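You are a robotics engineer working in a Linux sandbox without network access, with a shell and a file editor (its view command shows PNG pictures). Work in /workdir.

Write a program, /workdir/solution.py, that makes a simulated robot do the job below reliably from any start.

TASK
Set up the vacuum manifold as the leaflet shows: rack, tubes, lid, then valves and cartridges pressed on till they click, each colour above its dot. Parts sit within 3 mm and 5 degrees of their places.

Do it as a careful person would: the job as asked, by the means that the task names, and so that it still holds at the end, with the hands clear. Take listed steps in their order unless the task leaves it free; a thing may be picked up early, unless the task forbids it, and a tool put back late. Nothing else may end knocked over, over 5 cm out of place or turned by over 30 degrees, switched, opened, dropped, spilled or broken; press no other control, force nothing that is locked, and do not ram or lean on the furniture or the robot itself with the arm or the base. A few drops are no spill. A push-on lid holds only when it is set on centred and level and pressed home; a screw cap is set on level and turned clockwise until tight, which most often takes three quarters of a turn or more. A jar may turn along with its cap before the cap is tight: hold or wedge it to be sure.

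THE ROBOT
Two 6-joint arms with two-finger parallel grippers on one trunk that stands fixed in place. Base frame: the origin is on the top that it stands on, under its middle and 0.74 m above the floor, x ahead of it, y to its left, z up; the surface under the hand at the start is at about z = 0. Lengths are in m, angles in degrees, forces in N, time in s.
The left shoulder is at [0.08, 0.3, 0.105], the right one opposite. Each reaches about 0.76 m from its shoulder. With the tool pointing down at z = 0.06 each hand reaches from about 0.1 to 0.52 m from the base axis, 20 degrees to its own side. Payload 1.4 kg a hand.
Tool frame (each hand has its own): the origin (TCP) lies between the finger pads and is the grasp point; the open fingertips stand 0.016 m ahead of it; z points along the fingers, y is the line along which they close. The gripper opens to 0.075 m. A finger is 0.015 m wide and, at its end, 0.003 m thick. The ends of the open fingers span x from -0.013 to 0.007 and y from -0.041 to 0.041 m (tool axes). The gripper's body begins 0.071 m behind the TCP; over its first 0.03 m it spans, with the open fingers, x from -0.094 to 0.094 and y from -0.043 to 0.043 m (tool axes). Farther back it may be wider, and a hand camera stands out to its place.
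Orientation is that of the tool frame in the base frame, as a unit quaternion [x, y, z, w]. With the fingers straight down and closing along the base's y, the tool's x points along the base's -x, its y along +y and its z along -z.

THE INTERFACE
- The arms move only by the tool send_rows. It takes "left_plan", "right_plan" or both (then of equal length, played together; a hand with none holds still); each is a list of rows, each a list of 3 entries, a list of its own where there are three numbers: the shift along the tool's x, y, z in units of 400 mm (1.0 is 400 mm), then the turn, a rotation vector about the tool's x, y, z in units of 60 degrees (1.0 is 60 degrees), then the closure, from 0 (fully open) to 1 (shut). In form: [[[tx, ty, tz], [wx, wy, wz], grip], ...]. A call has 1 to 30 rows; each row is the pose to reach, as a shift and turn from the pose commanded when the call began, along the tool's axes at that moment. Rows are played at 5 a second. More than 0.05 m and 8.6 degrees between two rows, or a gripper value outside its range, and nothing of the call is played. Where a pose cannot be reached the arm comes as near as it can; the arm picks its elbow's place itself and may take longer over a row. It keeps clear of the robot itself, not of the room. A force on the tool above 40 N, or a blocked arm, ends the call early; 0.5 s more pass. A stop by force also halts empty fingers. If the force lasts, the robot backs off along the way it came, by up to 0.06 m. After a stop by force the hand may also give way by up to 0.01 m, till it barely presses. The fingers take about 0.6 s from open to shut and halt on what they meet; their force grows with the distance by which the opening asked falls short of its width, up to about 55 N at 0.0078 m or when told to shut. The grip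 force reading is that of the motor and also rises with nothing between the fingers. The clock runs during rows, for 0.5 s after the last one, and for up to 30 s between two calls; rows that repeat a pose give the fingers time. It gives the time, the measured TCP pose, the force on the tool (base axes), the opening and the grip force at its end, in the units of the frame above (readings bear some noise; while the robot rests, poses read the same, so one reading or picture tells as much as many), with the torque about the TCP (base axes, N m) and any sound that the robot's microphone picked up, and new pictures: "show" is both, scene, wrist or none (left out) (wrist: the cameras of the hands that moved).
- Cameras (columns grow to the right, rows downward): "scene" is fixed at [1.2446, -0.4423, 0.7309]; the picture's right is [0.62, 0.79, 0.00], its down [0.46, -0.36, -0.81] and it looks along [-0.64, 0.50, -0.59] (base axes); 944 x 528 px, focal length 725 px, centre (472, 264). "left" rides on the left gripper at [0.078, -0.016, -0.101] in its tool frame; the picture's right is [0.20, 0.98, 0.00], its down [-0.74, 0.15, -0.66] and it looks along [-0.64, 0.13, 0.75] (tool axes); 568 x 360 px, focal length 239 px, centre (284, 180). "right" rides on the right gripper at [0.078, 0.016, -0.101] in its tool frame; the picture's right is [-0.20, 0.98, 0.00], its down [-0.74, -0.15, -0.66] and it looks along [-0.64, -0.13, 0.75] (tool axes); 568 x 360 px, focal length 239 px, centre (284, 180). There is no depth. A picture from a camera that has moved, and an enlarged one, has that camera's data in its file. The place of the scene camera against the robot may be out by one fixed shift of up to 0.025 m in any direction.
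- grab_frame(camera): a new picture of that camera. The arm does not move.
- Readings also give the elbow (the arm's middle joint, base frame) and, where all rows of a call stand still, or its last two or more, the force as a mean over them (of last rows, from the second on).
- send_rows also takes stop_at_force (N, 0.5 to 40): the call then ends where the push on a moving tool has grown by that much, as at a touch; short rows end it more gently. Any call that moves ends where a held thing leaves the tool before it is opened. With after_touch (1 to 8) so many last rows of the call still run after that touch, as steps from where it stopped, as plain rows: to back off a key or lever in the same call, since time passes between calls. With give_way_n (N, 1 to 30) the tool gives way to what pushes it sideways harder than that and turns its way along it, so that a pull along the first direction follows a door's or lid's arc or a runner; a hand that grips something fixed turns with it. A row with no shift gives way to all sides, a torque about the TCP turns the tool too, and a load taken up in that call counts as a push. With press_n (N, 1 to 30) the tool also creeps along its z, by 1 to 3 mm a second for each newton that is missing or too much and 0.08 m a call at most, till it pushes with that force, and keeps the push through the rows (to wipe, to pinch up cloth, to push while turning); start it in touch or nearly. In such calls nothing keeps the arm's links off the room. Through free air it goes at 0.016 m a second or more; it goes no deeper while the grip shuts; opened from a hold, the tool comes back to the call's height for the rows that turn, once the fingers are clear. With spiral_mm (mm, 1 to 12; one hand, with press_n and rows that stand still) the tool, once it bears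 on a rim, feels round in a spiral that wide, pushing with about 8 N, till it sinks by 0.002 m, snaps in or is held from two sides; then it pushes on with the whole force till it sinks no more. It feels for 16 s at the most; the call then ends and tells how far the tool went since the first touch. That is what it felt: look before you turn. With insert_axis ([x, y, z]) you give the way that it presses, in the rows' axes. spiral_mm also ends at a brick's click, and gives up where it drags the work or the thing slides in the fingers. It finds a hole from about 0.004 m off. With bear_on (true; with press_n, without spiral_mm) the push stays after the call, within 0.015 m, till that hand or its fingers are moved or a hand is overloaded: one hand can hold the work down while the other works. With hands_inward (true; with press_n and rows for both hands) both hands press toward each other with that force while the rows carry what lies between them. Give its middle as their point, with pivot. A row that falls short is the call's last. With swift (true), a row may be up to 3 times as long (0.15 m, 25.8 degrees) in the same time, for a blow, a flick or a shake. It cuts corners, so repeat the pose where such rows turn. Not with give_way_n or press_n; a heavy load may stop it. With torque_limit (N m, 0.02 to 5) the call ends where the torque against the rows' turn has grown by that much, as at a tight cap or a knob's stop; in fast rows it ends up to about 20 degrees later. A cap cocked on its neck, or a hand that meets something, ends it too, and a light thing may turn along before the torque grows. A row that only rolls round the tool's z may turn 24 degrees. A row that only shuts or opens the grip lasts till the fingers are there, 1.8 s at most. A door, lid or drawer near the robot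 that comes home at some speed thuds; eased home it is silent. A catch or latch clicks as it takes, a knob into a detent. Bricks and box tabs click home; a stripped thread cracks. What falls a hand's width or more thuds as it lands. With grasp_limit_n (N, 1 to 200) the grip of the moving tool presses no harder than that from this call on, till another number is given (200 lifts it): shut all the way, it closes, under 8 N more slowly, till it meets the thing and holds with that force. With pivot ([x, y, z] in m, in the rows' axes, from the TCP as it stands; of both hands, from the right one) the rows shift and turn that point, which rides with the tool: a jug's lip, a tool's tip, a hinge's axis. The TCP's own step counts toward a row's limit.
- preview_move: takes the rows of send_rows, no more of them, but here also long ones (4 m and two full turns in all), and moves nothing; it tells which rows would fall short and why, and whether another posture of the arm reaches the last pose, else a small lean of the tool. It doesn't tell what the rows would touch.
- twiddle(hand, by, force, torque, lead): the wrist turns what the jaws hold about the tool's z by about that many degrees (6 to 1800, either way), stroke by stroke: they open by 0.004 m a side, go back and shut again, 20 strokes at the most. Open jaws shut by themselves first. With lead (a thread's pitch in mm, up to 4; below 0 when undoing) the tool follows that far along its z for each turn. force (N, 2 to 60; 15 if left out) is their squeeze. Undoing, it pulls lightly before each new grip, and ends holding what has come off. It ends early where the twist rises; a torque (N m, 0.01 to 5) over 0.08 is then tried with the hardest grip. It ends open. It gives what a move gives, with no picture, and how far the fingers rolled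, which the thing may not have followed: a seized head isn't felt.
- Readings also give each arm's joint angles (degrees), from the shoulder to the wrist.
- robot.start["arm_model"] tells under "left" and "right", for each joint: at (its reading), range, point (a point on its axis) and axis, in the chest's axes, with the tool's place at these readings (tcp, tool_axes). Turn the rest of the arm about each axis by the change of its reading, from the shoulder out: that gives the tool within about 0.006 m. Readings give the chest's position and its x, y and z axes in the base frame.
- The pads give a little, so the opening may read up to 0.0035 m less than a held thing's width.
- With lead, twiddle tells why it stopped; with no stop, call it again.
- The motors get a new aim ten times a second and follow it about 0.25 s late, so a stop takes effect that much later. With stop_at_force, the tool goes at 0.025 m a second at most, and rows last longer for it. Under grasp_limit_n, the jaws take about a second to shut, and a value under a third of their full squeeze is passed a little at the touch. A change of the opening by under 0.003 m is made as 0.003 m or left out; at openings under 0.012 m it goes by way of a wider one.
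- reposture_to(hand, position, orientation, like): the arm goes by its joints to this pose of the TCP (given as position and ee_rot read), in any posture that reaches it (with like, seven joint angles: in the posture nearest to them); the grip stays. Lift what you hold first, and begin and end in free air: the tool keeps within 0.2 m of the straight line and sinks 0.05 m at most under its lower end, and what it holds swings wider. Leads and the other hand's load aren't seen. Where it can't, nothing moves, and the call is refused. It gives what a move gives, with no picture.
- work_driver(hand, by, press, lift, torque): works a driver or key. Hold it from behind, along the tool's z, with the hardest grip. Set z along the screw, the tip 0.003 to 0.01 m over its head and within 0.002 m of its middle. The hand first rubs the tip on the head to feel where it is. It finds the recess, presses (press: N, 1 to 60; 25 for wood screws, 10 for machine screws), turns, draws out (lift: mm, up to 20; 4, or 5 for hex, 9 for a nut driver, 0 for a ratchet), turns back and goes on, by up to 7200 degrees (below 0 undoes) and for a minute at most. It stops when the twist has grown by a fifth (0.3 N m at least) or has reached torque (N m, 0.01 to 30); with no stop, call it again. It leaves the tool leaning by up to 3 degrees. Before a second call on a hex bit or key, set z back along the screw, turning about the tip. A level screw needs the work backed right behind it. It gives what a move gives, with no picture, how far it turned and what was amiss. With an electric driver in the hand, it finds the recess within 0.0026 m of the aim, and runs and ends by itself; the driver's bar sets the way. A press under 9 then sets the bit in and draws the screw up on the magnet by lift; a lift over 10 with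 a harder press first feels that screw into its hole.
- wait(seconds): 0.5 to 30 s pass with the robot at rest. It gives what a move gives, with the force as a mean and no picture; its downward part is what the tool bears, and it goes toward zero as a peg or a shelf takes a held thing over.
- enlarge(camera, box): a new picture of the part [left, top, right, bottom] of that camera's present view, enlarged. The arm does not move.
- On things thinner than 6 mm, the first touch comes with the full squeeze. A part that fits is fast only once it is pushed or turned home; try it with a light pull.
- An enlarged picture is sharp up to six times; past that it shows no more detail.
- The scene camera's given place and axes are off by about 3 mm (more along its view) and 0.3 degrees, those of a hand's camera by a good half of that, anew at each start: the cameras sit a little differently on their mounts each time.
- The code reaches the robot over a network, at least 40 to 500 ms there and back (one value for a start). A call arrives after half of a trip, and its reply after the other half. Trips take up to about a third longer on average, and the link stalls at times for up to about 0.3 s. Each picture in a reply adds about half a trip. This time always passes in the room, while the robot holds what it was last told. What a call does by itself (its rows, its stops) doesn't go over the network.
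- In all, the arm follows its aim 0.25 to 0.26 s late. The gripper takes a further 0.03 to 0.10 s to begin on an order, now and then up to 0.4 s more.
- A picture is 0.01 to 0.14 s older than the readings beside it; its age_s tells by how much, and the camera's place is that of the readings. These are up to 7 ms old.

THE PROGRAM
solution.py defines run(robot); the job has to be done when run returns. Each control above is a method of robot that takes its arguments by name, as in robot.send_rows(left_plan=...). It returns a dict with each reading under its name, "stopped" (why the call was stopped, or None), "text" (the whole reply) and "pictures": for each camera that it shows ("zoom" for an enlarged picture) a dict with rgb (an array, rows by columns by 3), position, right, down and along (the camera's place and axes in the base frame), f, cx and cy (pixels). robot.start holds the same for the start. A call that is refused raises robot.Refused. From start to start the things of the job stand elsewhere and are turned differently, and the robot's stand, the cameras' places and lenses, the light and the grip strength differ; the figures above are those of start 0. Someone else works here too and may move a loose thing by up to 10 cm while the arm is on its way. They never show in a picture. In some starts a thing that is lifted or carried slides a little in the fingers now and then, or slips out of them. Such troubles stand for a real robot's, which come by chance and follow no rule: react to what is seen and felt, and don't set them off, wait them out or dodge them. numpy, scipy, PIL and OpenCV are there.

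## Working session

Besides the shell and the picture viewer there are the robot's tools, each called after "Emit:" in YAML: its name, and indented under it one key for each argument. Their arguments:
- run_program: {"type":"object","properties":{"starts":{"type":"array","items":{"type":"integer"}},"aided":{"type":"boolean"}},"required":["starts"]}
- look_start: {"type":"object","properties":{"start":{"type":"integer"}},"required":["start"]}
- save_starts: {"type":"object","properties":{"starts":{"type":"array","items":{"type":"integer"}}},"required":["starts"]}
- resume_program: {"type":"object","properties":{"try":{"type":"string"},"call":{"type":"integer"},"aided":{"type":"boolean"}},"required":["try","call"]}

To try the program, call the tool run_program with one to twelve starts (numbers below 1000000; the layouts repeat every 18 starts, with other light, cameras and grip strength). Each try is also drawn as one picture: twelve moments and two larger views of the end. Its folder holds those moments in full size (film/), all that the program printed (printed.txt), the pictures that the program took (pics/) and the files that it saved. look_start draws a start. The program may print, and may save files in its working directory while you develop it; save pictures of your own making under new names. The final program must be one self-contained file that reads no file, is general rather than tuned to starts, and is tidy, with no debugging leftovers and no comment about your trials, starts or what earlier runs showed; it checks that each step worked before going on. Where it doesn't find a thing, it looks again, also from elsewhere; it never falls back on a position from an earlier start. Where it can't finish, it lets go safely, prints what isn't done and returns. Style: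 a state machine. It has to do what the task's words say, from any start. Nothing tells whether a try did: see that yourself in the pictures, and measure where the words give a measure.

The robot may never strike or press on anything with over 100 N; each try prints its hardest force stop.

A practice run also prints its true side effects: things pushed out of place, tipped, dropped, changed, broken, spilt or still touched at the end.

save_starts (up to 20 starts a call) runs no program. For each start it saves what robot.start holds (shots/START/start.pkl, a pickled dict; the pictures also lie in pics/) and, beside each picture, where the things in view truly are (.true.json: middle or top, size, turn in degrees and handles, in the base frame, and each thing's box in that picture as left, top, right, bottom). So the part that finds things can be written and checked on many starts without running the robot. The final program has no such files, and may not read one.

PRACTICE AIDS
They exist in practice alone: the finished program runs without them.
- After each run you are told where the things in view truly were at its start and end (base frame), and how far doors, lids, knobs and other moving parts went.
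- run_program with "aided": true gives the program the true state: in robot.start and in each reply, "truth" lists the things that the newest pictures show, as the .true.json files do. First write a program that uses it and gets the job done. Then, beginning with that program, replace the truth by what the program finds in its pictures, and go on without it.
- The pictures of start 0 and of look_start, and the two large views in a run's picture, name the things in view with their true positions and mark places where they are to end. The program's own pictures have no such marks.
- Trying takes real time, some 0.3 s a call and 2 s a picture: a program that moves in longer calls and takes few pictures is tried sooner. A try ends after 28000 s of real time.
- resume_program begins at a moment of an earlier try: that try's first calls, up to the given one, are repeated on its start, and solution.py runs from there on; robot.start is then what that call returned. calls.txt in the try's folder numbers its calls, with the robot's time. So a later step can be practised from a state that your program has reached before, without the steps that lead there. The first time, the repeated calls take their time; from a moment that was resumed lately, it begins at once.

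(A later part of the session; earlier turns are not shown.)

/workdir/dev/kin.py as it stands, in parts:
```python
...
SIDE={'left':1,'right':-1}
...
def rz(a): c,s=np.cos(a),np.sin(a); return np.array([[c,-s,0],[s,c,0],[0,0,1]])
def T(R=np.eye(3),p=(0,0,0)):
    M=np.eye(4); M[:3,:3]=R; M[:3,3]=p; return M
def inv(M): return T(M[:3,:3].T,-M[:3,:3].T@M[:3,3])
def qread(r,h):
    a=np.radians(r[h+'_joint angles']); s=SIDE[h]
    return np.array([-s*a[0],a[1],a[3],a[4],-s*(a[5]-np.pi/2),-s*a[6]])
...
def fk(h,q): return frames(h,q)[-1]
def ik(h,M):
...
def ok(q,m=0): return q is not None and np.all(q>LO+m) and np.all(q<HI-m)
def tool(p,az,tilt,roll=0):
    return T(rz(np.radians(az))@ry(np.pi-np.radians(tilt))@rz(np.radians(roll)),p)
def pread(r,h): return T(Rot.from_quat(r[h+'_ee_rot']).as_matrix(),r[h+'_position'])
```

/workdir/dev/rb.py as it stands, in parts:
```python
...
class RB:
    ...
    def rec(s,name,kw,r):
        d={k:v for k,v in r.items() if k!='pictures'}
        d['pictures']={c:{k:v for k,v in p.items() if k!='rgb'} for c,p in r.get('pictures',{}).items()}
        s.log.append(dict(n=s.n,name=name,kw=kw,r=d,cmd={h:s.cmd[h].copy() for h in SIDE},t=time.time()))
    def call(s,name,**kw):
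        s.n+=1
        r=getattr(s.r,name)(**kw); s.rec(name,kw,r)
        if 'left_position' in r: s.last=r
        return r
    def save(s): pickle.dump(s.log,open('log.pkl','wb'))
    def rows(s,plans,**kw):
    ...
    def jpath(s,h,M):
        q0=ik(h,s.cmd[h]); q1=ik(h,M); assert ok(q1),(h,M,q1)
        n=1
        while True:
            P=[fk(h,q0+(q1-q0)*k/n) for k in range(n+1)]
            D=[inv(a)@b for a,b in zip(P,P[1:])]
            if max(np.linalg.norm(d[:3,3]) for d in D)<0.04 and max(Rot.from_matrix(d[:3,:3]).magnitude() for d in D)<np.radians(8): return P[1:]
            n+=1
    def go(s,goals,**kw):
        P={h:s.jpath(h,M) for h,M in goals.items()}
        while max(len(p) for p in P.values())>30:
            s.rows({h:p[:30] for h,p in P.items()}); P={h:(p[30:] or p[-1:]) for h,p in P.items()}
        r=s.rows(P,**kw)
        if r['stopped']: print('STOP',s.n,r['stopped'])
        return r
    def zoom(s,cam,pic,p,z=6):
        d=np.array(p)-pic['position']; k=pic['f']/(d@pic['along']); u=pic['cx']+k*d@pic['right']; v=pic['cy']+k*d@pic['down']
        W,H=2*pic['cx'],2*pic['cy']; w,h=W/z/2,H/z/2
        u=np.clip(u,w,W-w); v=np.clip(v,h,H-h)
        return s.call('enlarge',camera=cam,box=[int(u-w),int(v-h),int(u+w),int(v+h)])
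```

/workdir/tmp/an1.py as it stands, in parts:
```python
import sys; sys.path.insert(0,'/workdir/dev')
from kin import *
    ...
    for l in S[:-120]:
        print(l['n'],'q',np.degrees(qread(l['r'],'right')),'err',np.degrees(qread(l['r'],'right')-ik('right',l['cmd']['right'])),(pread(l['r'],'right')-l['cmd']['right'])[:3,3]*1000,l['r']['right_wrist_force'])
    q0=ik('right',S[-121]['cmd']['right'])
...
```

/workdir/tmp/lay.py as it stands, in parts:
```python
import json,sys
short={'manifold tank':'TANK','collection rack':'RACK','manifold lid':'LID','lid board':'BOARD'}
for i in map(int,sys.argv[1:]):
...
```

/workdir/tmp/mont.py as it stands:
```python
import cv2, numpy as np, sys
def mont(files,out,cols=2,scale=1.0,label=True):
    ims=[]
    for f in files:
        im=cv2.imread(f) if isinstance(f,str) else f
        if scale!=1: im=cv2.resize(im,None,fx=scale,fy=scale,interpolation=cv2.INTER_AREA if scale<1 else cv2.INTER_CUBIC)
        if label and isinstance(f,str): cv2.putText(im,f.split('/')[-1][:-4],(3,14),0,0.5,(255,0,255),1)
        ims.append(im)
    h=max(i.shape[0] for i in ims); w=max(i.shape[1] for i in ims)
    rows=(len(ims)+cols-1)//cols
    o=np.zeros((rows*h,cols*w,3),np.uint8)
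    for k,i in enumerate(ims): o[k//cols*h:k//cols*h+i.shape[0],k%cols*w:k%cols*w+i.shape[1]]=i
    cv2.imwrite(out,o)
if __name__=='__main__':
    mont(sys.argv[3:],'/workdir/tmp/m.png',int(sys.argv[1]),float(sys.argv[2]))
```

View /workdir/tmp/m1.png

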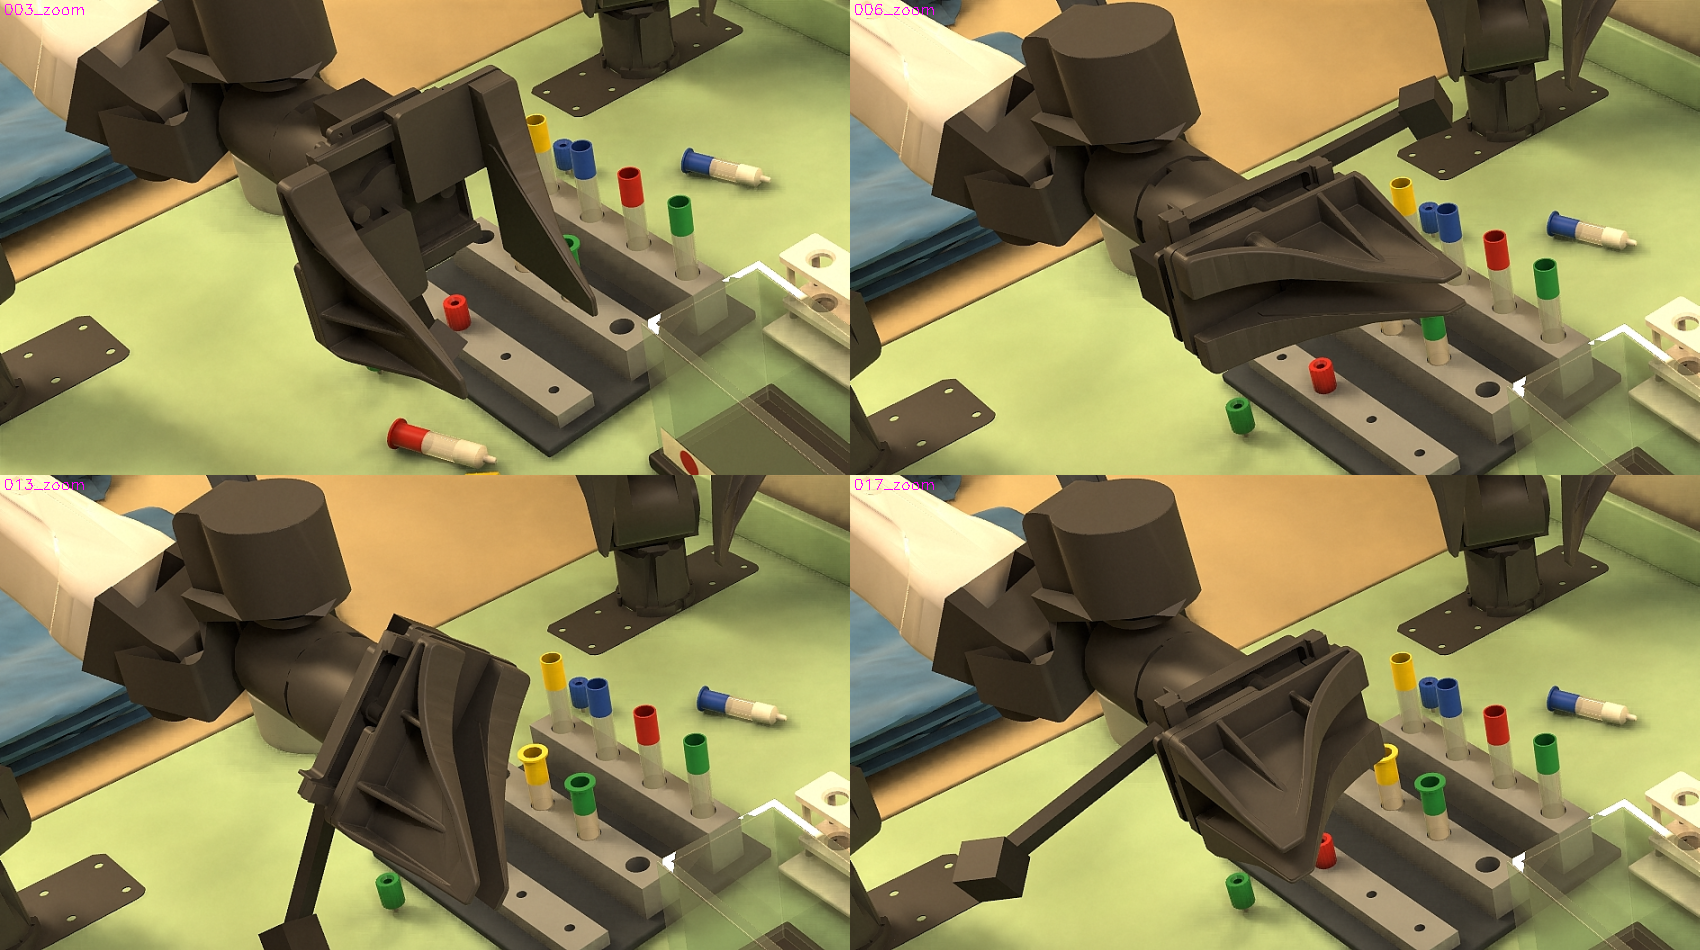

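View /workdir/tmp/m.png

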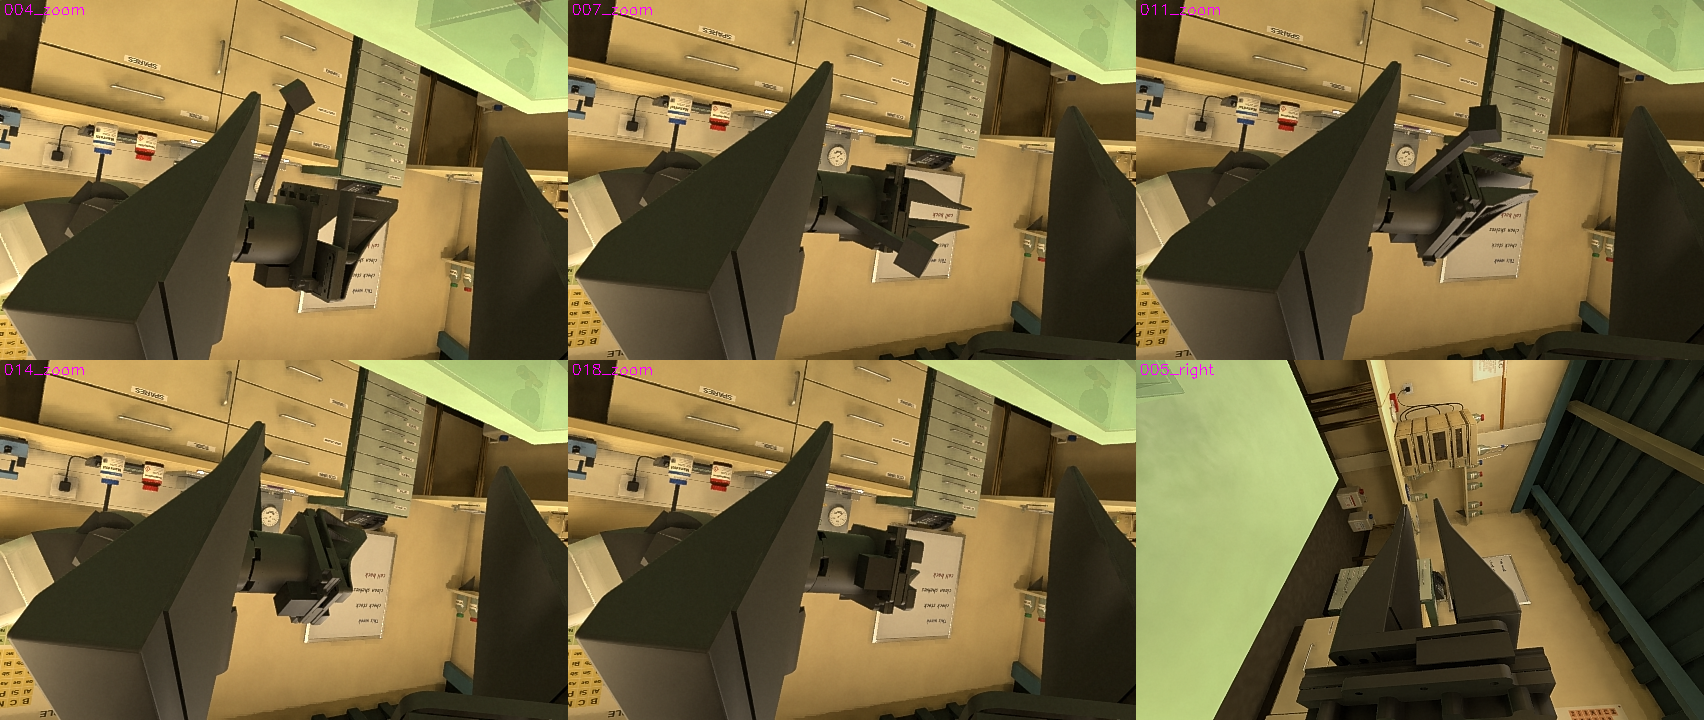

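```bash
cd /workdir && cat >> dev/rb.py <<'E'
    def repost(s,h,M):
        r=s.call('reposture_to',hand=h,position=[float(x) for x in M[:3,3]],orientation=[float(x) for x in Rot.from_matrix(M[:3,:3]).as_quat()])
        s.cmd[h]=M.copy(); s.log[-1]['cmd'][h]=M.copy(); return r
def which(robot):
    import json,glob
    p=robot.start['pictures']['scene']['position']
    for f in glob.glob('/workdir/shots/*/pics/000_scene.json'):
        if np.linalg.norm(np.array(json.load(open(f))['position'])-p)<1e-3: return int(f.split('/')[3])
def campose(p): return T(np.array([p['right'],p['down'],p['along']]).T,p['position'])
E
cat > solution.py <<'E'
import sys; sys.path.insert(0,'/workdir/dev')
from rb import *
np.set_printoptions(precision=2,suppress=True,linewidth=170)
PARK={h:tool((0.36,0.3*s,0.24),0,35) for h,s in SIDE.items()}
def calib(b,n):
    rng=np.random.default_rng(n); sc=b.r.start['pictures']['scene']
    tr={t['name']:t for t in b.r.start['truth']}
    b.zoom('scene',sc,(0.29,0.02,0.04),3.5)
    for nm in ('manifold tank','collection rack','manifold lid'): b.zoom('scene',sc,tr[nm]['centre'],4 if 'tank' not in nm else 3.2)
    for h in SIDE:
        C=inv(pread(b.r.start,h))@campose(b.r.start['pictures'][h]); Q=[]
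        while len(Q)<32:
            M=tool((rng.uniform(.15,.5),SIDE[h]*rng.uniform(-.02,.25),rng.uniform(.16,.3)),rng.uniform(-180,180),rng.uniform(-30,40),rng.uniform(-40,40))
            q=ik(h,M)
            if not ok(q,0.06) or q[2]<0.6 or q[1]<-0.5 or abs(q[0])>1.3: continue
            W=M@C
            if W[2,3]<0.18: continue
            d=(inv(W)@[0.29,0.02,0.03,1])[:3]
            if d[2]<0.15 or abs(d[0]/d[2])>0.7 or not -0.5<d[1]/d[2]<0.0: continue
            Q.append(M)
        for M in Q+[PARK[h]]:
            if min(P[2,3] for P in b.jpath(h,M))<0.15 or min(P[0,3] for P in b.jpath(h,M))<0.14: b.go({h:PARK[h]})
            b.go({h:M},show='wrist')
def settle(b):
    h='right'; rng=np.random.default_rng(0)
    P=[tool((0.58,-0.12,0.22),30,70),tool((0.33,-0.2,0.06),10,5),tool((0.66,-0.2,0.2),20,80),tool((0.42,-0.22,0.08),-20,35)]
    for name,seq in [('none',[0]),('hold10',[0]*10),('d1',[2*(-1)**k*(1-k/8) for k in range(9)]),('d1long',[2.5*(-1)**k*(1-k/16) for k in range(17)]),('d2',[2*(-1)**(k//2)*(1-(k//2)/8) for k in range(17)]),('c1',[1.2*(-1)**k for k in range(10)]+[0])]:
        for M in P:
            b.go({h:M}); q=ik(h,M)
            A=np.radians([0.35,1.2,1.0,1.2,0.9,0.7])*[1,1,-1,1,1,1]
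            try: r=b.rows({h:[fk(h,q+A*a) for a in seq]},swift=True)
            except b.r.Refused as e: print(e); b.cmd[h]=M; continue
            print(name,np.degrees(qread(r,h)-q),(pread(r,h)-M)[:3,3]*1000,r['stopped'],r['time_s'])
def stiff(b):
    h='right'; b.grip[h]=1
    for M in (tool((0.35,-0.2,0.03),19,0),tool((0.55,-0.2,0.03),11.5,35)):
        U=M.copy(); U[2,3]=0.1; b.go({h:U}); b.go({h:M})
        for z in (0.02,0.01,0,-0.01,-0.02,-0.03,-0.045,-0.06,-0.08,-0.04,0.0,0.05):
            M[2,3]=z; r=b.rows({h:[M,M,M,M]})
            print(z,np.degrees(qread(r,h)-ik(h,M)),pread(r,h)[:3,3]*1000,r['right_wrist_force'],r['right_wrist_torque'],r['stopped'])
            if r['stopped']: print(r['text']); break
        b.go({h:U}); b.repost(h,U)
def drag(b):
    h='right'; t=[t for t in b.r.start['truth'] if t['name']=='manifold tank'][0]
    K=T(rz(np.radians(t['yaw'])),t['centre'][:2]+[0]); b.grip[h]=1
    p=(K@[-0.023,-0.09,0.04,1])[:3]
    b.go({h:tool(p+[0,0,0.15],30,50)}); b.go({h:tool(p,30,50)})
    for k in range(8):
        p=p+[0,0.02,0]; r=b.rows({h:[tool(p,30,50)]*4},show='scene')
        print(p*1000,pread(r,h)[:3,3]*1000,r['right_wrist_force'],[(t['centre'],t['yaw']) for t in r['truth'] if 'tank' in t['name']],r['stopped'])
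    b.go({h:tool(p-[0,0.1,-0.02],30,50)})
def run(robot):
    b=RB(robot); n=which(robot)
    try:
        for h in SIDE:
            r=b.repost(h,PARK[h]); print(np.degrees(qread(r,h)-ik(h,PARK[h])),r['time_s'])
        if n==1: settle(b)
        elif n==3: stiff(b)
        elif n==2: drag(b)
        else: calib(b,n)
    finally: b.save(); print('.'*1500)
E
```

```text
(no output)
```

Emit:
run_program:
  starts: [1,2,3,8,13,9]
  aided: true

```text
start 1: the program ran to its end; ended at 127 s after 50 calls; force stops 0; side effects: none; picture: runs/004_start1/film.png
truly, at the start (base frame, m): manifold tank middle [0.59, 0.001, 0.062], turned -6.0 degrees; collection rack middle [0.515, 0.132, 0.057], turned 178.0 degrees; manifold lid middle [0.548, 0.361, 0.031], turned -1.0 degrees; red collection tube middle [0.316, 0.082, 0.058], turned 0.0 degrees; yellow collection tube middle [0.212, 0.082, 0.058], turned 0.0 degrees; green collection tube middle [0.368, 0.082, 0.058], turned 0.0 degrees; blue collection tube middle [0.264, 0.082, 0.058], turned 0.0 degrees; red flow valve middle [0.264, -0.042, 0.027], turned 0.0 degrees; red extraction cartridge middle [0.347, -0.117, 0.009], turned -55.0 degrees; yellow flow valve middle [0.396, -0.119, 0.008], turned 136.0 degrees; yellow extraction cartridge middle [0.264, 0.02, 0.045], turned 0.0 degrees; green flow valve middle [0.243, -0.098, 0.015], turned -78.0 degrees; green extraction cartridge middle [0.316, 0.02, 0.045], turned 0.0 degrees; blue flow valve middle [0.151, 0.143, 0.015], turned -114.0 degrees; blue extraction cartridge middle [0.257, 0.223, 0.009], turned -68.0 degrees; lid board middle [0.55, 0.24, 0.004], turned 0.0 degrees
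truly, at the end (base frame, m): manifold tank middle [0.59, 0.001, 0.062], turned -6.0 degrees; collection rack middle [0.515, 0.132, 0.057], turned 178.0 degrees; manifold lid middle [0.548, 0.361, 0.031], turned -1.0 degrees; red collection tube middle [0.316, 0.082, 0.058], turned 0.0 degrees; yellow collection tube middle [0.212, 0.082, 0.058], turned 0.0 degrees; green collection tube middle [0.368, 0.082, 0.058], turned 0.0 degrees; blue collection tube middle [0.264, 0.082, 0.058], turned 0.0 degrees; red flow valve middle [0.264, -0.042, 0.027], turned 0.0 degrees; red extraction cartridge middle [0.347, -0.117, 0.009], turned -55.0 degrees; yellow flow valve middle [0.396, -0.119, 0.008], turned 136.0 degrees; yellow extraction cartridge middle [0.264, 0.02, 0.045], turned 0.0 degrees; green flow valve middle [0.243, -0.098, 0.015], turned -78.0 degrees; green extraction cartridge middle [0.316, 0.02, 0.045], turned 0.0 degrees; blue flow valve middle [0.151, 0.143, 0.015], turned -114.0 degrees; blue extraction cartridge middle [0.257, 0.223, 0.009], turned -68.0 degrees; cartridge board middle [0.29, 0.02, 0.023], turned 0.0 degrees
-0.4 -0.6 -2.7] None 45.2
d1 [ 0.13  0.22 -0.07  0.44  0.21  0.2 ] [-0.3  1.1 -3.2] None 50.2
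d1 [-0.15  0.43  0.11 -0.24 -0.   -0.15] [ 0.3 -0.9 -3. ] None 54.9
d1long [ 0.12  0.43  0.03  0.23  0.02 -0.  ] [-0.1  1.  -4.9] None 61.3
d1long [-0.17  0.29  0.2  -0.06  0.09 -0.04] [-0.5 -1.3 -2. ] None 67.6
d1long [ 0.13  0.42  0.43  0.04  0.11 -0.1 ] [-0.6  0.7 -7.3] None 74.2
d1long [-0.05  0.33  0.01  0.16  0.1  -0.05] [-1.  -0.5 -2.2] None 80.6
d2 [-0.08  0.23  0.23  0.23  0.12 -0.1 ] [-0.5 -0.8 -5.1] None 86.9
d2 [ 0.03 -0.01  0.2  -0.16  0.09  0.06] [-0.4 -0.1 -0.8] None 93.3
d2 [-0.07  0.22  0.13  0.04 -0.09  0.  ] [-0.1 -0.1 -2.7] None 99.8
d2 [-0.05  0.43  0.01  0.06 -0.1   0.05] [-0.5 -0.3 -2.8] None 106.2
c1 [ 0.22 -0.37  0.73 -0.07  0.22  0.2 ] [-2.9  1.2 -2.1] None 111.3
c1 [-0.27  0.49  0.1  -0.26 -0.21 -0.14] [ 0.7 -0.3 -2.7] None 116.5
c1 [ 0.23 -0.38  0.63  0.24  0.31  0.1 ] [-2.9  1.4 -2.1] None 121.9
c1 [-0.15  0.63 -0.09 -0.34 -0.1  -0.25] [ 1.2 -0.6 -2.7] None 127.0
.......................................................................................................................................................................................................................................................................................................................................................................................................................................................................................................................................................................................................................................................................................................................................................................................................................................................................................................................................................................................................................................................................................................................................................................................................................................................................................................................................................................................................................................................................................................................................................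.....

start 2: the program ran to its end; ended at 20 s after 13 calls; force stops 0; side effects: wj tank is still touched; picture: runs/004_start2/film.png
truly, at the start (base frame, m): manifold tank middle [0.662, -0.051, 0.062], turned 3.0 degrees; collection rack middle [0.6, 0.143, 0.057], turned 109.0 degrees; manifold lid middle [0.525, 0.338, 0.031], turned 172.0 degrees; red collection tube middle [0.316, 0.082, 0.058], turned 0.0 degrees; yellow collection tube middle [0.212, 0.082, 0.058], turned 0.0 degrees; green collection tube middle [0.368, 0.082, 0.058], turned 0.0 degrees; blue collection tube middle [0.264, 0.082, 0.058], turned 0.0 degrees; red flow valve middle [0.28, -0.01, 0.016], turned 4.0 degrees; red extraction cartridge middle [0.123, 0.056, 0.009], turned 36.0 degrees; yellow flow valve middle [0.346, -0.101, 0.008], turned 4.0 degrees; yellow extraction cartridge middle [0.264, 0.02, 0.045], turned 0.0 degrees; green flow valve middle [0.237, -0.089, 0.015], turned 2.0 degrees; green extraction cartridge middle [0.316, 0.02, 0.045], turned 0.0 degrees; blue flow valve middle [0.334, 0.262, 0.015], turned 144.0 degrees; blue extraction cartridge middle [0.152, 0.102, 0.009], turned 6.0 degrees; lid board middle [0.554, 0.222, 0.004], turned -3.0 degrees
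truly, at the end (base frame, m): manifold tank middle [0.663, -0.047, 0.062], turned 5.0 degrees; collection rack middle [0.6, 0.143, 0.057], turned 109.0 degrees; manifold lid middle [0.525, 0.338, 0.031], turned 172.0 degrees; red collection tube middle [0.316, 0.082, 0.058], turned 0.0 degrees; yellow collection tube middle [0.212, 0.082, 0.058], turned 0.0 degrees; green collection tube middle [0.368, 0.082, 0.058], turned 0.0 degrees; blue collection tube middle [0.264, 0.082, 0.058], turned 0.0 degrees; red flow valve middle [0.28, -0.01, 0.016], turned 4.0 degrees; red extraction cartridge middle [0.123, 0.056, 0.009], turned 36.0 degrees; yellow flow valve middle [0.346, -0.101, 0.008], turned 4.0 degrees; yellow extraction cartridge middle [0.264, 0.02, 0.045], turned 0.0 degrees; green extraction cartridge middle [0.316, 0.02, 0.045], turned 0.0 degrees; blue flow valve middle [0.334, 0.262, 0.015], turned 144.0 degrees; blue extraction cartridge middle [0.152, 0.102, 0.009], turned 6.0 degrees; lid board middle [0.554, 0.222, 0.004], turned -3.0 degrees; cartridge board middle [0.29, 0.02, 0.023], turned 0.0 degrees
[-0.3  -0.91 -0.91  1.62  0.3  -0.5 ] 1.2
[ 0.2  -0.31 -1.31  1.92 -0.2   0.5 ] 2.4
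[ 643.74 -122.08   40.  ] [ 636.6 -122.6   44.8] [-6.0, -1.4, -0.8] [([0.662, -0.051, 0.062], 3.0)] None
[ 643.74 -102.08   40.  ] [ 641.7 -118.2   48.1] [-7.6, -6.8, 0.1] [([0.662, -0.051, 0.062], 3.0)] None
[643.74 -82.08  40.  ] [ 647.3 -118.6   50.9] [-12.1, -9.9, 1.8] [([0.662, -0.051, 0.062], 3.0)] None
[643.74 -62.08  40.  ] [ 652.3 -112.2   58.2] [-12.7, -14.7, 3.9] [([0.662, -0.047, 0.065], 3.0)] None
[643.74 -42.08  40.  ] [659.6 -85.1  74.7] [-8.8, -11.8, 4.9] [([0.661, -0.034, 0.073], 4.0)] None
[643.74 -22.08  40.  ] [665.4 -78.2  79.1] [-9.8, -13.1, 5.5] [([0.661, -0.028, 0.075], 4.0)] None
[643.74  -2.08  40.  ] [673.  -69.1  84.9] [-11.4, -13.9, 6.0] [([0.66, -0.021, 0.078], 4.0)] None
[643.74  17.92  40.  ] [679.  -44.2  98.5] [-1.7, -10.7, 10.0] [([0.659, 0.0, 0.081], 5.0)] None
............................................................................................................................................................................................................................................................................................................................................................................................................................................................................................................................................................................................................................................................................................................................................................................................................................................................................................................................................................................................................................................................................................................................................................................................................................................................................................................................................................................................................................................................................................................................................................

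start 3: the program ran to its end; ended at 36 s after 28 calls; force stops 2, the hardest at 46 N; side effects: none; picture: runs/004_start3/film.png
truly, at the start (base frame, m): manifold tank middle [0.637, 0.049, 0.062], turned -2.0 degrees; collection rack middle [0.55, 0.172, 0.057], turned 0.0 degrees; manifold lid middle [0.44, 0.329, 0.031], turned 153.0 degrees; red collection tube middle [0.316, 0.082, 0.058], turned 0.0 degrees; yellow collection tube middle [0.212, 0.082, 0.058], turned 0.0 degrees; green collection tube middle [0.368, 0.082, 0.058], turned 0.0 degrees; blue collection tube middle [0.264, 0.082, 0.058], turned 0.0 degrees; red flow valve middle [0.295, -0.088, 0.015], turned 177.0 degrees; red extraction cartridge middle [0.131, 0.139, 0.009], turned -21.0 degrees; yellow flow valve middle [0.346, -0.01, 0.016], turned 174.0 degrees; yellow extraction cartridge middle [0.264, 0.02, 0.045], turned 0.0 degrees; green flow valve middle [0.212, -0.042, 0.027], turned 0.0 degrees; green extraction cartridge middle [0.316, 0.02, 0.045], turned 0.0 degrees; blue flow valve middle [0.153, 0.081, 0.008], turned -89.0 degrees; blue extraction cartridge middle [0.231, -0.124, 0.009], turned -2.0 degrees; lid board middle [0.55, 0.24, 0.004], turned 0.0 degrees
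truly, at the end (base frame, m): manifold tank middle [0.637, 0.049, 0.062], turned -2.0 degrees; collection rack middle [0.55, 0.172, 0.057], turned 0.0 degrees; manifold lid middle [0.44, 0.329, 0.031], turned 153.0 degrees; red collection tube middle [0.316, 0.082, 0.058], turned 0.0 degrees; yellow collection tube middle [0.212, 0.082, 0.058], turned 0.0 degrees; green collection tube middle [0.368, 0.082, 0.058], turned 0.0 degrees; blue collection tube middle [0.264, 0.082, 0.058], turned 0.0 degrees; red flow valve middle [0.295, -0.088, 0.015], turned 177.0 degrees; red extraction cartridge middle [0.131, 0.139, 0.009], turned -21.0 degrees; yellow flow valve middle [0.346, -0.01, 0.016], turned 174.0 degrees; yellow extraction cartridge middle [0.264, 0.02, 0.045], turned 0.0 degrees; green flow valve middle [0.212, -0.042, 0.027], turned 0.0 degrees; green extraction cartridge middle [0.316, 0.02, 0.045], turned 0.0 degrees; blue flow valve middle [0.153, 0.081, 0.008], turned -89.0 degrees; blue extraction cartridge middle [0.231, -0.124, 0.009], turned -2.0 degrees; lid board middle [0.55, 0.24, 0.004], turned 0.0 degrees
t: [0.0, 0.954, -0.006, 0.301]
left_wrist_force: [0.6, -1.1, 0.3]
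left_mean force: [0.45, -0.48, -0.48]
left_wrist_torque: [-0.03, 0.03, 0.01]
left_gripper_width: 0.0751
left_grip_force: 0.1
left_joint angles: [0.2, -12.0, 0.0, 91.8, 65.2, 89.4, 0.3]
left_elbow: [0.0251, 0.3, 0.363]
right_position: [0.5503, -0.1962, 0.0243]
right_ee_rot: [-0.094, 0.941, 0.035, 0.324]
right_wrist_force: [-1.1, 0.2, 2.7]
right_mean force: [-19.86, -3.37, 35.54]
right_wrist_torque: [-0.01, 0.09, 0.01]
right_gripper_width: 0.0
right_grip_force: 0.0
right_joint angles: [11.9, 30.3, 0.0, 94.9, 16.8, 89.9, 0.5]
right_elbow: [0.21, -0.268, 0.333]
right joints allow a turn about the tool's z of: [120.0, -120.0]
chest position: [0.0, 0.0, 0.1049]
chest axes: [[1.0, 0.0001, 0.0], [-0.0001, 1.0, 0.0], [0.0, 0.0, 1.0]]
stops so far: 2, the hardest at 46 N
stopped in row 3 (right hand): the force on the tool passed its limit at 46 N (the readings are from after the stop); the commanded pose is now the measured one
...........................................................................................................................................................................................................................................................................................................................................................................................................................................................................................................................................................................................................................................................................................................................................................................................................................................................................................................................................................................................................................................................................................................................................................................................................................................................................................................................................................................................................................................................................................................................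.................................

start 8: the program ran to its end; ended at 176 s after 72 calls; force stops 0; side effects: none; picture: runs/004_start8/film.png
truly, at the start (base frame, m): manifold tank middle [0.613, -0.028, 0.062], turned 110.0 degrees; collection rack middle [0.55, 0.172, 0.057], turned 0.0 degrees; manifold lid middle [0.531, 0.315, 0.035], turned 167.0 degrees; red collection tube middle [0.316, 0.082, 0.058], turned 0.0 degrees; yellow collection tube middle [0.212, 0.082, 0.058], turned 0.0 degrees; green collection tube middle [0.368, 0.082, 0.058], turned 0.0 degrees; blue collection tube middle [0.264, 0.082, 0.058], turned 0.0 degrees; red flow valve middle [0.264, -0.042, 0.027], turned 0.0 degrees; red extraction cartridge middle [0.197, 0.154, 0.009], turned -154.0 degrees; yellow flow valve middle [0.385, -0.097, 0.015], turned 118.0 degrees; yellow extraction cartridge middle [0.264, 0.02, 0.045], turned 0.0 degrees; green flow valve middle [0.308, -0.066, 0.023], turned 43.0 degrees; green extraction cartridge middle [0.316, 0.02, 0.045], turned 0.0 degrees; blue flow valve middle [0.395, 0.226, 0.015], turned 25.0 degrees; blue extraction cartridge middle [0.346, 0.271, 0.009], turned -139.0 degrees; lid board middle [0.55, 0.24, 0.004], turned 0.0 degrees
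truly, at the end (base frame, m): manifold tank middle [0.613, -0.028, 0.062], turned 110.0 degrees; collection rack middle [0.55, 0.172, 0.057], turned 0.0 degrees; manifold lid middle [0.531, 0.315, 0.035], turned 167.0 degrees; red collection tube middle [0.316, 0.082, 0.058], turned 0.0 degrees; yellow collection tube middle [0.212, 0.082, 0.058], turned 0.0 degrees; green collection tube middle [0.368, 0.082, 0.058], turned 0.0 degrees; blue collection tube middle [0.264, 0.082, 0.058], turned 0.0 degrees; red flow valve middle [0.264, -0.042, 0.027], turned 0.0 degrees; red extraction cartridge middle [0.197, 0.154, 0.009], turned -154.0 degrees; yellow flow valve middle [0.385, -0.097, 0.015], turned 118.0 degrees; yellow extraction cartridge middle [0.264, 0.02, 0.045], turned 0.0 degrees; green flow valve middle [0.308, -0.066, 0.023], turned 43.0 degrees; green extraction cartridge middle [0.316, 0.02, 0.045], turned 0.0 degrees; blue flow valve middle [0.395, 0.226, 0.015], turned 25.0 degrees; blue extraction cartridge middle [0.346, 0.271, 0.009], turned -139.0 degrees; lid board middle [0.55, 0.24, 0.004], turned 0.0 degrees
[-0.3  -0.81 -0.91  1.22  0.5  -0.6 ] 1.2
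[ 0.4  -0.81 -1.41  2.22 -0.1   0.4 ] 2.4
............................................................................................................................................................................................................................................................................................................................................................................................................................................................................................................................................................................................................................................................................................................................................................................................................................................................................................................................................................................................................................................................................................................................................................................................................................................................................................................................................................................................................................................................................................................................................................

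start 13: the program ran to its end; ended at 197 s after 72 calls; force stops 0; side effects: none; picture: runs/004_start13/film.png
truly, at the start (base frame, m): manifold tank middle [0.584, 0.002, 0.062], turned 2.0 degrees; collection rack middle [0.543, 0.153, 0.057], turned -162.0 degrees; manifold lid middle [0.385, 0.338, 0.031], turned 175.0 degrees; red collection tube middle [0.316, 0.082, 0.058], turned 0.0 degrees; yellow collection tube middle [0.212, 0.082, 0.058], turned 0.0 degrees; green collection tube middle [0.368, 0.082, 0.058], turned 0.0 degrees; blue collection tube middle [0.264, 0.082, 0.058], turned 0.0 degrees; red flow valve middle [0.261, -0.073, 0.023], turned -3.0 degrees; red extraction cartridge middle [0.116, 0.055, 0.009], turned 166.0 degrees; yellow flow valve middle [0.433, -0.029, 0.008], turned 106.0 degrees; yellow extraction cartridge middle [0.264, 0.02, 0.045], turned 0.0 degrees; green flow valve middle [0.219, -0.013, 0.023], turned 43.0 degrees; green extraction cartridge middle [0.316, 0.02, 0.045], turned 0.0 degrees; blue flow valve middle [0.359, 0.224, 0.015], turned -48.0 degrees; blue extraction cartridge middle [0.158, -0.122, 0.009], turned 151.0 degrees; lid board middle [0.536, 0.259, 0.004], turned 3.0 degrees
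truly, at the end (base frame, m): manifold tank middle [0.584, 0.002, 0.062], turned 2.0 degrees; collection rack middle [0.543, 0.153, 0.057], turned -162.0 degrees; manifold lid middle [0.385, 0.338, 0.031], turned 175.0 degrees; red collection tube middle [0.316, 0.082, 0.058], turned 0.0 degrees; yellow collection tube middle [0.212, 0.082, 0.058], turned 0.0 degrees; green collection tube middle [0.368, 0.082, 0.058], turned 0.0 degrees; blue collection tube middle [0.264, 0.082, 0.058], turned 0.0 degrees; red flow valve middle [0.261, -0.073, 0.023], turned -3.0 degrees; red extraction cartridge middle [0.116, 0.055, 0.009], turned 166.0 degrees; yellow flow valve middle [0.433, -0.029, 0.008], turned 106.0 degrees; yellow extraction cartridge middle [0.264, 0.02, 0.045], turned 0.0 degrees; green flow valve middle [0.219, -0.013, 0.023], turned 43.0 degrees; green extraction cartridge middle [0.316, 0.02, 0.045], turned 0.0 degrees; blue flow valve middle [0.359, 0.224, 0.015], turned -48.0 degrees; blue extraction cartridge middle [0.158, -0.122, 0.009], turned 151.0 degrees; lid board middle [0.536, 0.259, 0.004], turned 3.0 degrees
[-0.3  -0.81 -1.01  1.62  0.6  -0.4 ] 1.3
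[ 0.3  -0.51 -1.11  2.02 -0.5   0.6 ] 2.7
............................................................................................................................................................................................................................................................................................................................................................................................................................................................................................................................................................................................................................................................................................................................................................................................................................................................................................................................................................................................................................................................................................................................................................................................................................................................................................................................................................................................................................................................................................................................................................

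start 9: the program ran to its end; ended at 184 s after 72 calls; force stops 0; side effects: none; picture: runs/004_start9/film.png
truly, at the start (base frame, m): manifold tank middle [0.628, 0.017, 0.062], turned 2.0 degrees; collection rack middle [0.55, 0.172, 0.057], turned 0.0 degrees; manifold lid middle [0.427, 0.331, 0.031], turned 159.0 degrees; red collection tube middle [0.316, 0.082, 0.058], turned 0.0 degrees; yellow collection tube middle [0.212, 0.082, 0.058], turned 0.0 degrees; green collection tube middle [0.368, 0.082, 0.058], turned 0.0 degrees; blue collection tube middle [0.264, 0.082, 0.058], turned 0.0 degrees; red flow valve middle [0.272, -0.1, 0.008], turned 89.0 degrees; red extraction cartridge middle [0.291, 0.205, 0.009], turned 178.0 degrees; yellow flow valve middle [0.41, -0.066, 0.015], turned 137.0 degrees; yellow extraction cartridge middle [0.264, 0.02, 0.045], turned 0.0 degrees; green flow valve middle [0.291, -0.085, 0.009], turned 41.0 degrees; green extraction cartridge middle [0.298, -0.012, 0.022], turned -63.0 degrees; blue flow valve middle [0.412, 0.149, 0.015], turned 90.0 degrees; blue extraction cartridge middle [0.213, 0.201, 0.009], turned -132.0 degrees; lid board middle [0.55, 0.24, 0.004], turned 0.0 degrees
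truly, at the end (base frame, m): manifold tank middle [0.628, 0.017, 0.062], turned 2.0 degrees; collection rack middle [0.55, 0.172, 0.057], turned 0.0 degrees; manifold lid middle [0.427, 0.331, 0.031], turned 159.0 degrees; red collection tube middle [0.316, 0.082, 0.058], turned 0.0 degrees; yellow collection tube middle [0.212, 0.082, 0.058], turned 0.0 degrees; green collection tube middle [0.368, 0.082, 0.058], turned 0.0 degrees; blue collection tube middle [0.264, 0.082, 0.058], turned 0.0 degrees; red flow valve middle [0.272, -0.1, 0.008], turned 89.0 degrees; red extraction cartridge middle [0.291, 0.205, 0.009], turned 178.0 degrees; yellow flow valve middle [0.41, -0.066, 0.015], turned 137.0 degrees; yellow extraction cartridge middle [0.264, 0.02, 0.045], turned 0.0 degrees; green flow valve middle [0.291, -0.085, 0.009], turned 41.0 degrees; green extraction cartridge middle [0.298, -0.012, 0.022], turned -63.0 degrees; blue flow valve middle [0.412, 0.149, 0.015], turned 90.0 degrees; blue extraction cartridge middle [0.213, 0.201, 0.009], turned -132.0 degrees; lid board middle [0.55, 0.24, 0.004], turned 0.0 degrees
[-0.4  -0.91 -0.81  1.62  0.3  -0.4 ] 1.3
[ 0.1  -0.71 -1.11  1.72 -0.6   0.6 ] 2.6
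............................................................................................................................................................................................................................................................................................................................................................................................................................................................................................................................................................................................................................................................................................................................................................................................................................................................................................................................................................................................................................................................................................................................................................................................................................................................................................................................................................................................................................................................................................................................................................
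```

```bash
cd /workdir; ls runs; python3 -c "
import pickle,glob
for f in sorted(glob.glob('runs/004*/log.pkl')):
    L=pickle.load(open(f,'rb')); print(f,round(L[0]['t']%10000),round(L[-1]['t']%10000),len(L))
"
```

```text
002_start0
003_start1
003_start2
004_start1
004_start13
004_start2
004_start3
004_start8
004_start9
runs/004_start1/log.pkl 456 550 51
runs/004_start13/log.pkl 429 634 73
runs/004_start2/log.pkl 431 459 14
runs/004_start3/log.pkl 431 462 29
runs/004_start8/log.pkl 458 655 73
runs/004_start9/log.pkl 430 642 73
```

```bash
cd /workdir; head -26 runs/004_start1/printed.txt; grep -v "^left\|^right\|^chest\|^\.\." runs/004_start3/printed.txt | cut -c1-220
```

```text
[-0.3  -0.81 -1.01  1.52  0.5  -0.6 ] 1.2
[ 0.3  -0.81 -1.01  1.72 -0.6   0.4 ] 2.4
none [-0.18 -0.87  0.53  0.73  0.82  0.4 ] [-3.3 -4.6  0.7] None 5.6
none [-0.37  1.09 -0.2  -0.36 -0.51 -0.64] [ 2.4 -0.1 -3.9] None 8.7
none [ 0.13 -1.38  0.93  0.84  0.71  0.4 ] [-5.6 -0.8  2.5] None 12.3
none [-0.45  0.93 -0.49 -0.54 -0.8  -0.45] [ 4.2  0.2 -2.6] None 15.6
hold10 [ 0.32 -1.07  0.93  0.73  0.82  0.4 ] [-5.8 -1.2  0.3] None 20.6
hold10 [-0.27  0.99 -0.5  -0.56 -0.71 -0.44] [ 3.7  1.5 -2.7] None 25.5
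hold10 [ 0.23 -1.38  1.13  1.04  0.51  0.5 ] [-6.8  0.   0.3] None 30.7
hold10 [-0.05  1.13 -0.59 -0.74 -0.5  -0.35] [ 4.7  2.2 -2.6] None 35.6
d1 [0.12 0.23 0.33 0.33 0.22 0.2 ] [-1.1  0.2 -5.3] None 40.5
d1 [-0.07  0.49  0.2  -0.16 -0.01 -0.04] [-0.4 -0.6 -2.7] None 45.2
d1 [ 0.13  0.22 -0.07  0.44  0.21  0.2 ] [-0.3  1.1 -3.2] None 50.2
d1 [-0.15  0.43  0.11 -0.24 -0.   -0.15] [ 0.3 -0.9 -3. ] None 54.9
d1long [ 0.12  0.43  0.03  0.23  0.02 -0.  ] [-0.1  1.  -4.9] None 61.3
d1long [-0.17  0.29  0.2  -0.06  0.09 -0.04] [-0.5 -1.3 -2. ] None 67.6
d1long [ 0.13  0.42  0.43  0.04  0.11 -0.1 ] [-0.6  0.7 -7.3] None 74.2
d1long [-0.05  0.33  0.01  0.16  0.1  -0.05] [-1.  -0.5 -2.2] None 80.6
d2 [-0.08  0.23  0.23  0.23  0.12 -0.1 ] [-0.5 -0.8 -5.1] None 86.9
d2 [ 0.03 -0.01  0.2  -0.16  0.09  0.06] [-0.4 -0.1 -0.8] None 93.3
d2 [-0.07  0.22  0.13  0.04 -0.09  0.  ] [-0.1 -0.1 -2.7] None 99.8
d2 [-0.05  0.43  0.01  0.06 -0.1   0.05] [-0.5 -0.3 -2.8] None 106.2
c1 [ 0.22 -0.37  0.73 -0.07  0.22  0.2 ] [-2.9  1.2 -2.1] None 111.3
c1 [-0.27  0.49  0.1  -0.26 -0.21 -0.14] [ 0.7 -0.3 -2.7] None 116.5
c1 [ 0.23 -0.38  0.63  0.24  0.31  0.1 ] [-2.9  1.4 -2.1] None 121.9
c1 [-0.15  0.63 -0.09 -0.34 -0.1  -0.25] [ 1.2 -0.6 -2.7] None 127.0
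[-0.2  -0.81 -1.61  1.72  0.6  -0.3 ] 1.2
[ 0.3  -0.61 -1.11  2.12 -0.4   0.6 ] 2.4
0.02 [ 0.18 -0.89 -0.76  0.65 -0.4   0.68] [ 351.7 -196.1   27.7] [1.1, 0.6, 1.9] [0.0, 0.04, -0.04] None
0.01 [ 0.18 -1.   -0.46  0.56 -0.4   0.58] [ 351.  -196.7   17.3] [-0.1, 0.6, 1.7] [0.02, 0.04, -0.04] None
0 [ 0.18 -1.8  -1.37  2.06 -0.4   0.58] [ 351.6 -196.4   14.9] [0.4, 1.1, 9.5] [0.0, 0.02, 0.0] None
-0.01 [ 0.18 -2.66 -2.39  4.05 -0.4   0.58] [ 351.5 -196.5   14.4] [2.1, 1.9, 15.7] [-0.03, 0.02, -0.03] None
-0.02 [ 0.28 -3.9  -3.03  5.62 -0.4   0.68] [ 351.4 -196.4   13.7] [2.0, 0.9, 21.2] [-0.04, 0.03, 0.01] None
-0.03 [ 0.28 -5.2  -3.58  7.28 -0.4   0.68] [ 350.9 -196.5   12.6] [0.7, 1.5, 25.8] [-0.03, 0.01, -0.02] None
-0.045 [ 0.28 -6.49 -4.45 10.14 -0.5   0.68] [ 348.8 -196.7    8.9] [0.7, 1.3, 31.7] [-0.04, -0.07, -0.03] None
-0.06 [ 0.28 -8.12 -5.43 12.75 -0.5   0.68] [ 348.7 -196.8    6.7] [-1.6, 0.8, 40.1] [-0.03, -0.05, -0.05] None
-0.08 [  0.38 -12.12  -7.17  17.38  -0.6    0.68] [ 351.4 -194.9   15.4] [0.9, -0.5, 5.4] [-0.07, 0.02, -0.03] stopped in row 2 (right hand): the force on the tool passed its limit at 46 N (the readings are from after th
time_s: 16.6
stops so far: 1, the hardest at 46 N
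stopped in row 2 (right hand): the force on the tool passed its limit at 46 N (the readings are from after the stop); the commanded pose is now the measured one
0.02 [ 0.26 -1.11 -0.77  0.89 -0.02  0.37] [ 551.5 -197.1   32.1] [0.5, 0.2, 1.1] [0.01, 0.07, -0.04] None
0.01 [ 0.26 -1.3  -1.04  1.34 -0.02  0.37] [ 551.4 -196.9   24.2] [-1.8, -0.8, 5.7] [-0.03, 0.12, -0.05] None
0 [ 0.26 -2.06 -1.91  3.17 -0.02  0.37] [ 551.6 -197.    23.4] [-2.2, 0.8, 10.7] [-0.06, 0.17, -0.03] None
-0.01 [ 0.26 -3.18 -2.28  4.17 -0.02  0.37] [ 551.2 -197.    22.7] [-3.8, -0.5, 14.4] [-0.09, 0.24, -0.06] None
-0.02 [ 0.26 -4.47 -2.47  5.24 -0.02  0.47] [ 551.  -196.9   22. ] [-6.1, -0.4, 17.9] [-0.06, 0.29, -0.03] None
-0.03 [ 0.26 -5.51 -2.97  6.69 -0.02  0.47] [ 551.1 -197.1   21.1] [-8.4, -1.5, 20.8] [-0.13, 0.35, -0.02] None
-0.045 [ 0.26 -7.29 -3.31  8.5  -0.02  0.47] [ 551.1 -196.8   19.9] [-13.8, -2.8, 25.5] [-0.15, 0.4, -0.01] None
-0.06 [ 0.26 -8.9  -3.05  9.84 -0.02  0.47] [ 549.9 -196.9   14.1] [-16.5, -2.6, 30.9] [-0.13, 0.46, -0.06] None
-0.08 [  0.36 -12.69  -4.06  13.75  -0.12   0.47] [ 550.3 -196.2   24.3] [-1.1, 0.2, 2.7] [-0.01, 0.09, 0.01] stopped in row 3 (right hand): the force on the tool passed its limit at 46 N (the readings are from after the
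time_s: 33.6
stops so far: 2, the hardest at 46 N
stopped in row 3 (right hand): the force on the tool passed its limit at 46 N (the readings are from after the stop); the commanded pose is now the measured one
```

```bash
cd /workdir; python3 tmp/mont.py 2 1 runs/004_start{8,13,9}/pics/002_zoom.png runs/004_start13/pics/004_zoom.png; ls runs/004_start8/pics/*.png | xargs -n1 basename | tr '\n' ' '
```

```text
000_left.png 000_right.png 000_scene.png 003_zoom.png 004_zoom.png 005_zoom.png 006_zoom.png 007_left.png 009_left.png 010_left.png 012_left.png 013_left.png 015_left.png 017_left.png 018_left.png 019_left.png 021_left.png 022_left.png 023_left.png 025_left.png 026_left.png 027_left.png 029_left.png 030_left.png 031_left.png 033_left.png 034_left.png 036_left.png 037_left.png 039_left.png 040_left.png 042_left.png 043_left.png 045_left.png 046_left.png 047_left.png 049_left.png 050_left.png 052_left.png 053_left.png 055_right.png 056_right.png 058_right.png 059_right.png 060_right.png 062_right.png 063_right.png 064_right.png 066_right.png 067_right.png 069_right.png 070_right.png 071_right.png 073_right.png 074_right.png 075_right.png 077_right.png 078_right.png 079_right.png 080_right.png 081_right.png 083_right.png 084_right.png 085_right.png 086_right.png 087_right.png 089_right.png 090_right.png 091_right.png 093_right.png 094_right.png 096_right.png 097_right.png [ WARN:0@0.009] global loadsave.cpp:275 findDecoder imread_('runs/004_start8/pics/002_zoom.png'): can't open/read file: check file path/integrity
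[ WARN:0@0.009] global loadsave.cpp:275 findDecoder imread_('runs/004_start13/pics/002_zoom.png'): can't open/read file: check file path/integrity
[ WARN:0@0.009] global loadsave.cpp:275 findDecoder imread_('runs/004_start9/pics/002_zoom.png'): can't open/read file: check file path/integrity
Traceback (most recent call last):
  File "/workdir/tmp/mont.py", line 15, in <module>
    mont(sys.argv[3:],'/workdir/tmp/m.png',int(sys.argv[1]),float(sys.argv[2]))
    ~~~~^^^^^^^^^^^^^^^^^^^^^^^^^^^^^^^^^^^^^^^^^^^^^^^^^^^^^^^^^^^^^^^^^^^^^^^
  File "/workdir/tmp/mont.py", line 9, in mont
    h=max(i.shape[0] for i in ims); w=max(i.shape[1] for i in ims)
  File "/workdir/tmp/mont.py", line 9, in <genexpr>
    h=max(i.shape[0] for i in ims); w=max(i.shape[1] for i in ims)
          ^^^^^^^
AttributeError: 'NoneType' object has no attribute 'shape'
```

```bash
cd /workdir; python3 tmp/mont.py 2 1 runs/004_start{8,13,9}/pics/004_zoom.png runs/004_start13/pics/003_zoom.png
```

```text
(no output)
```

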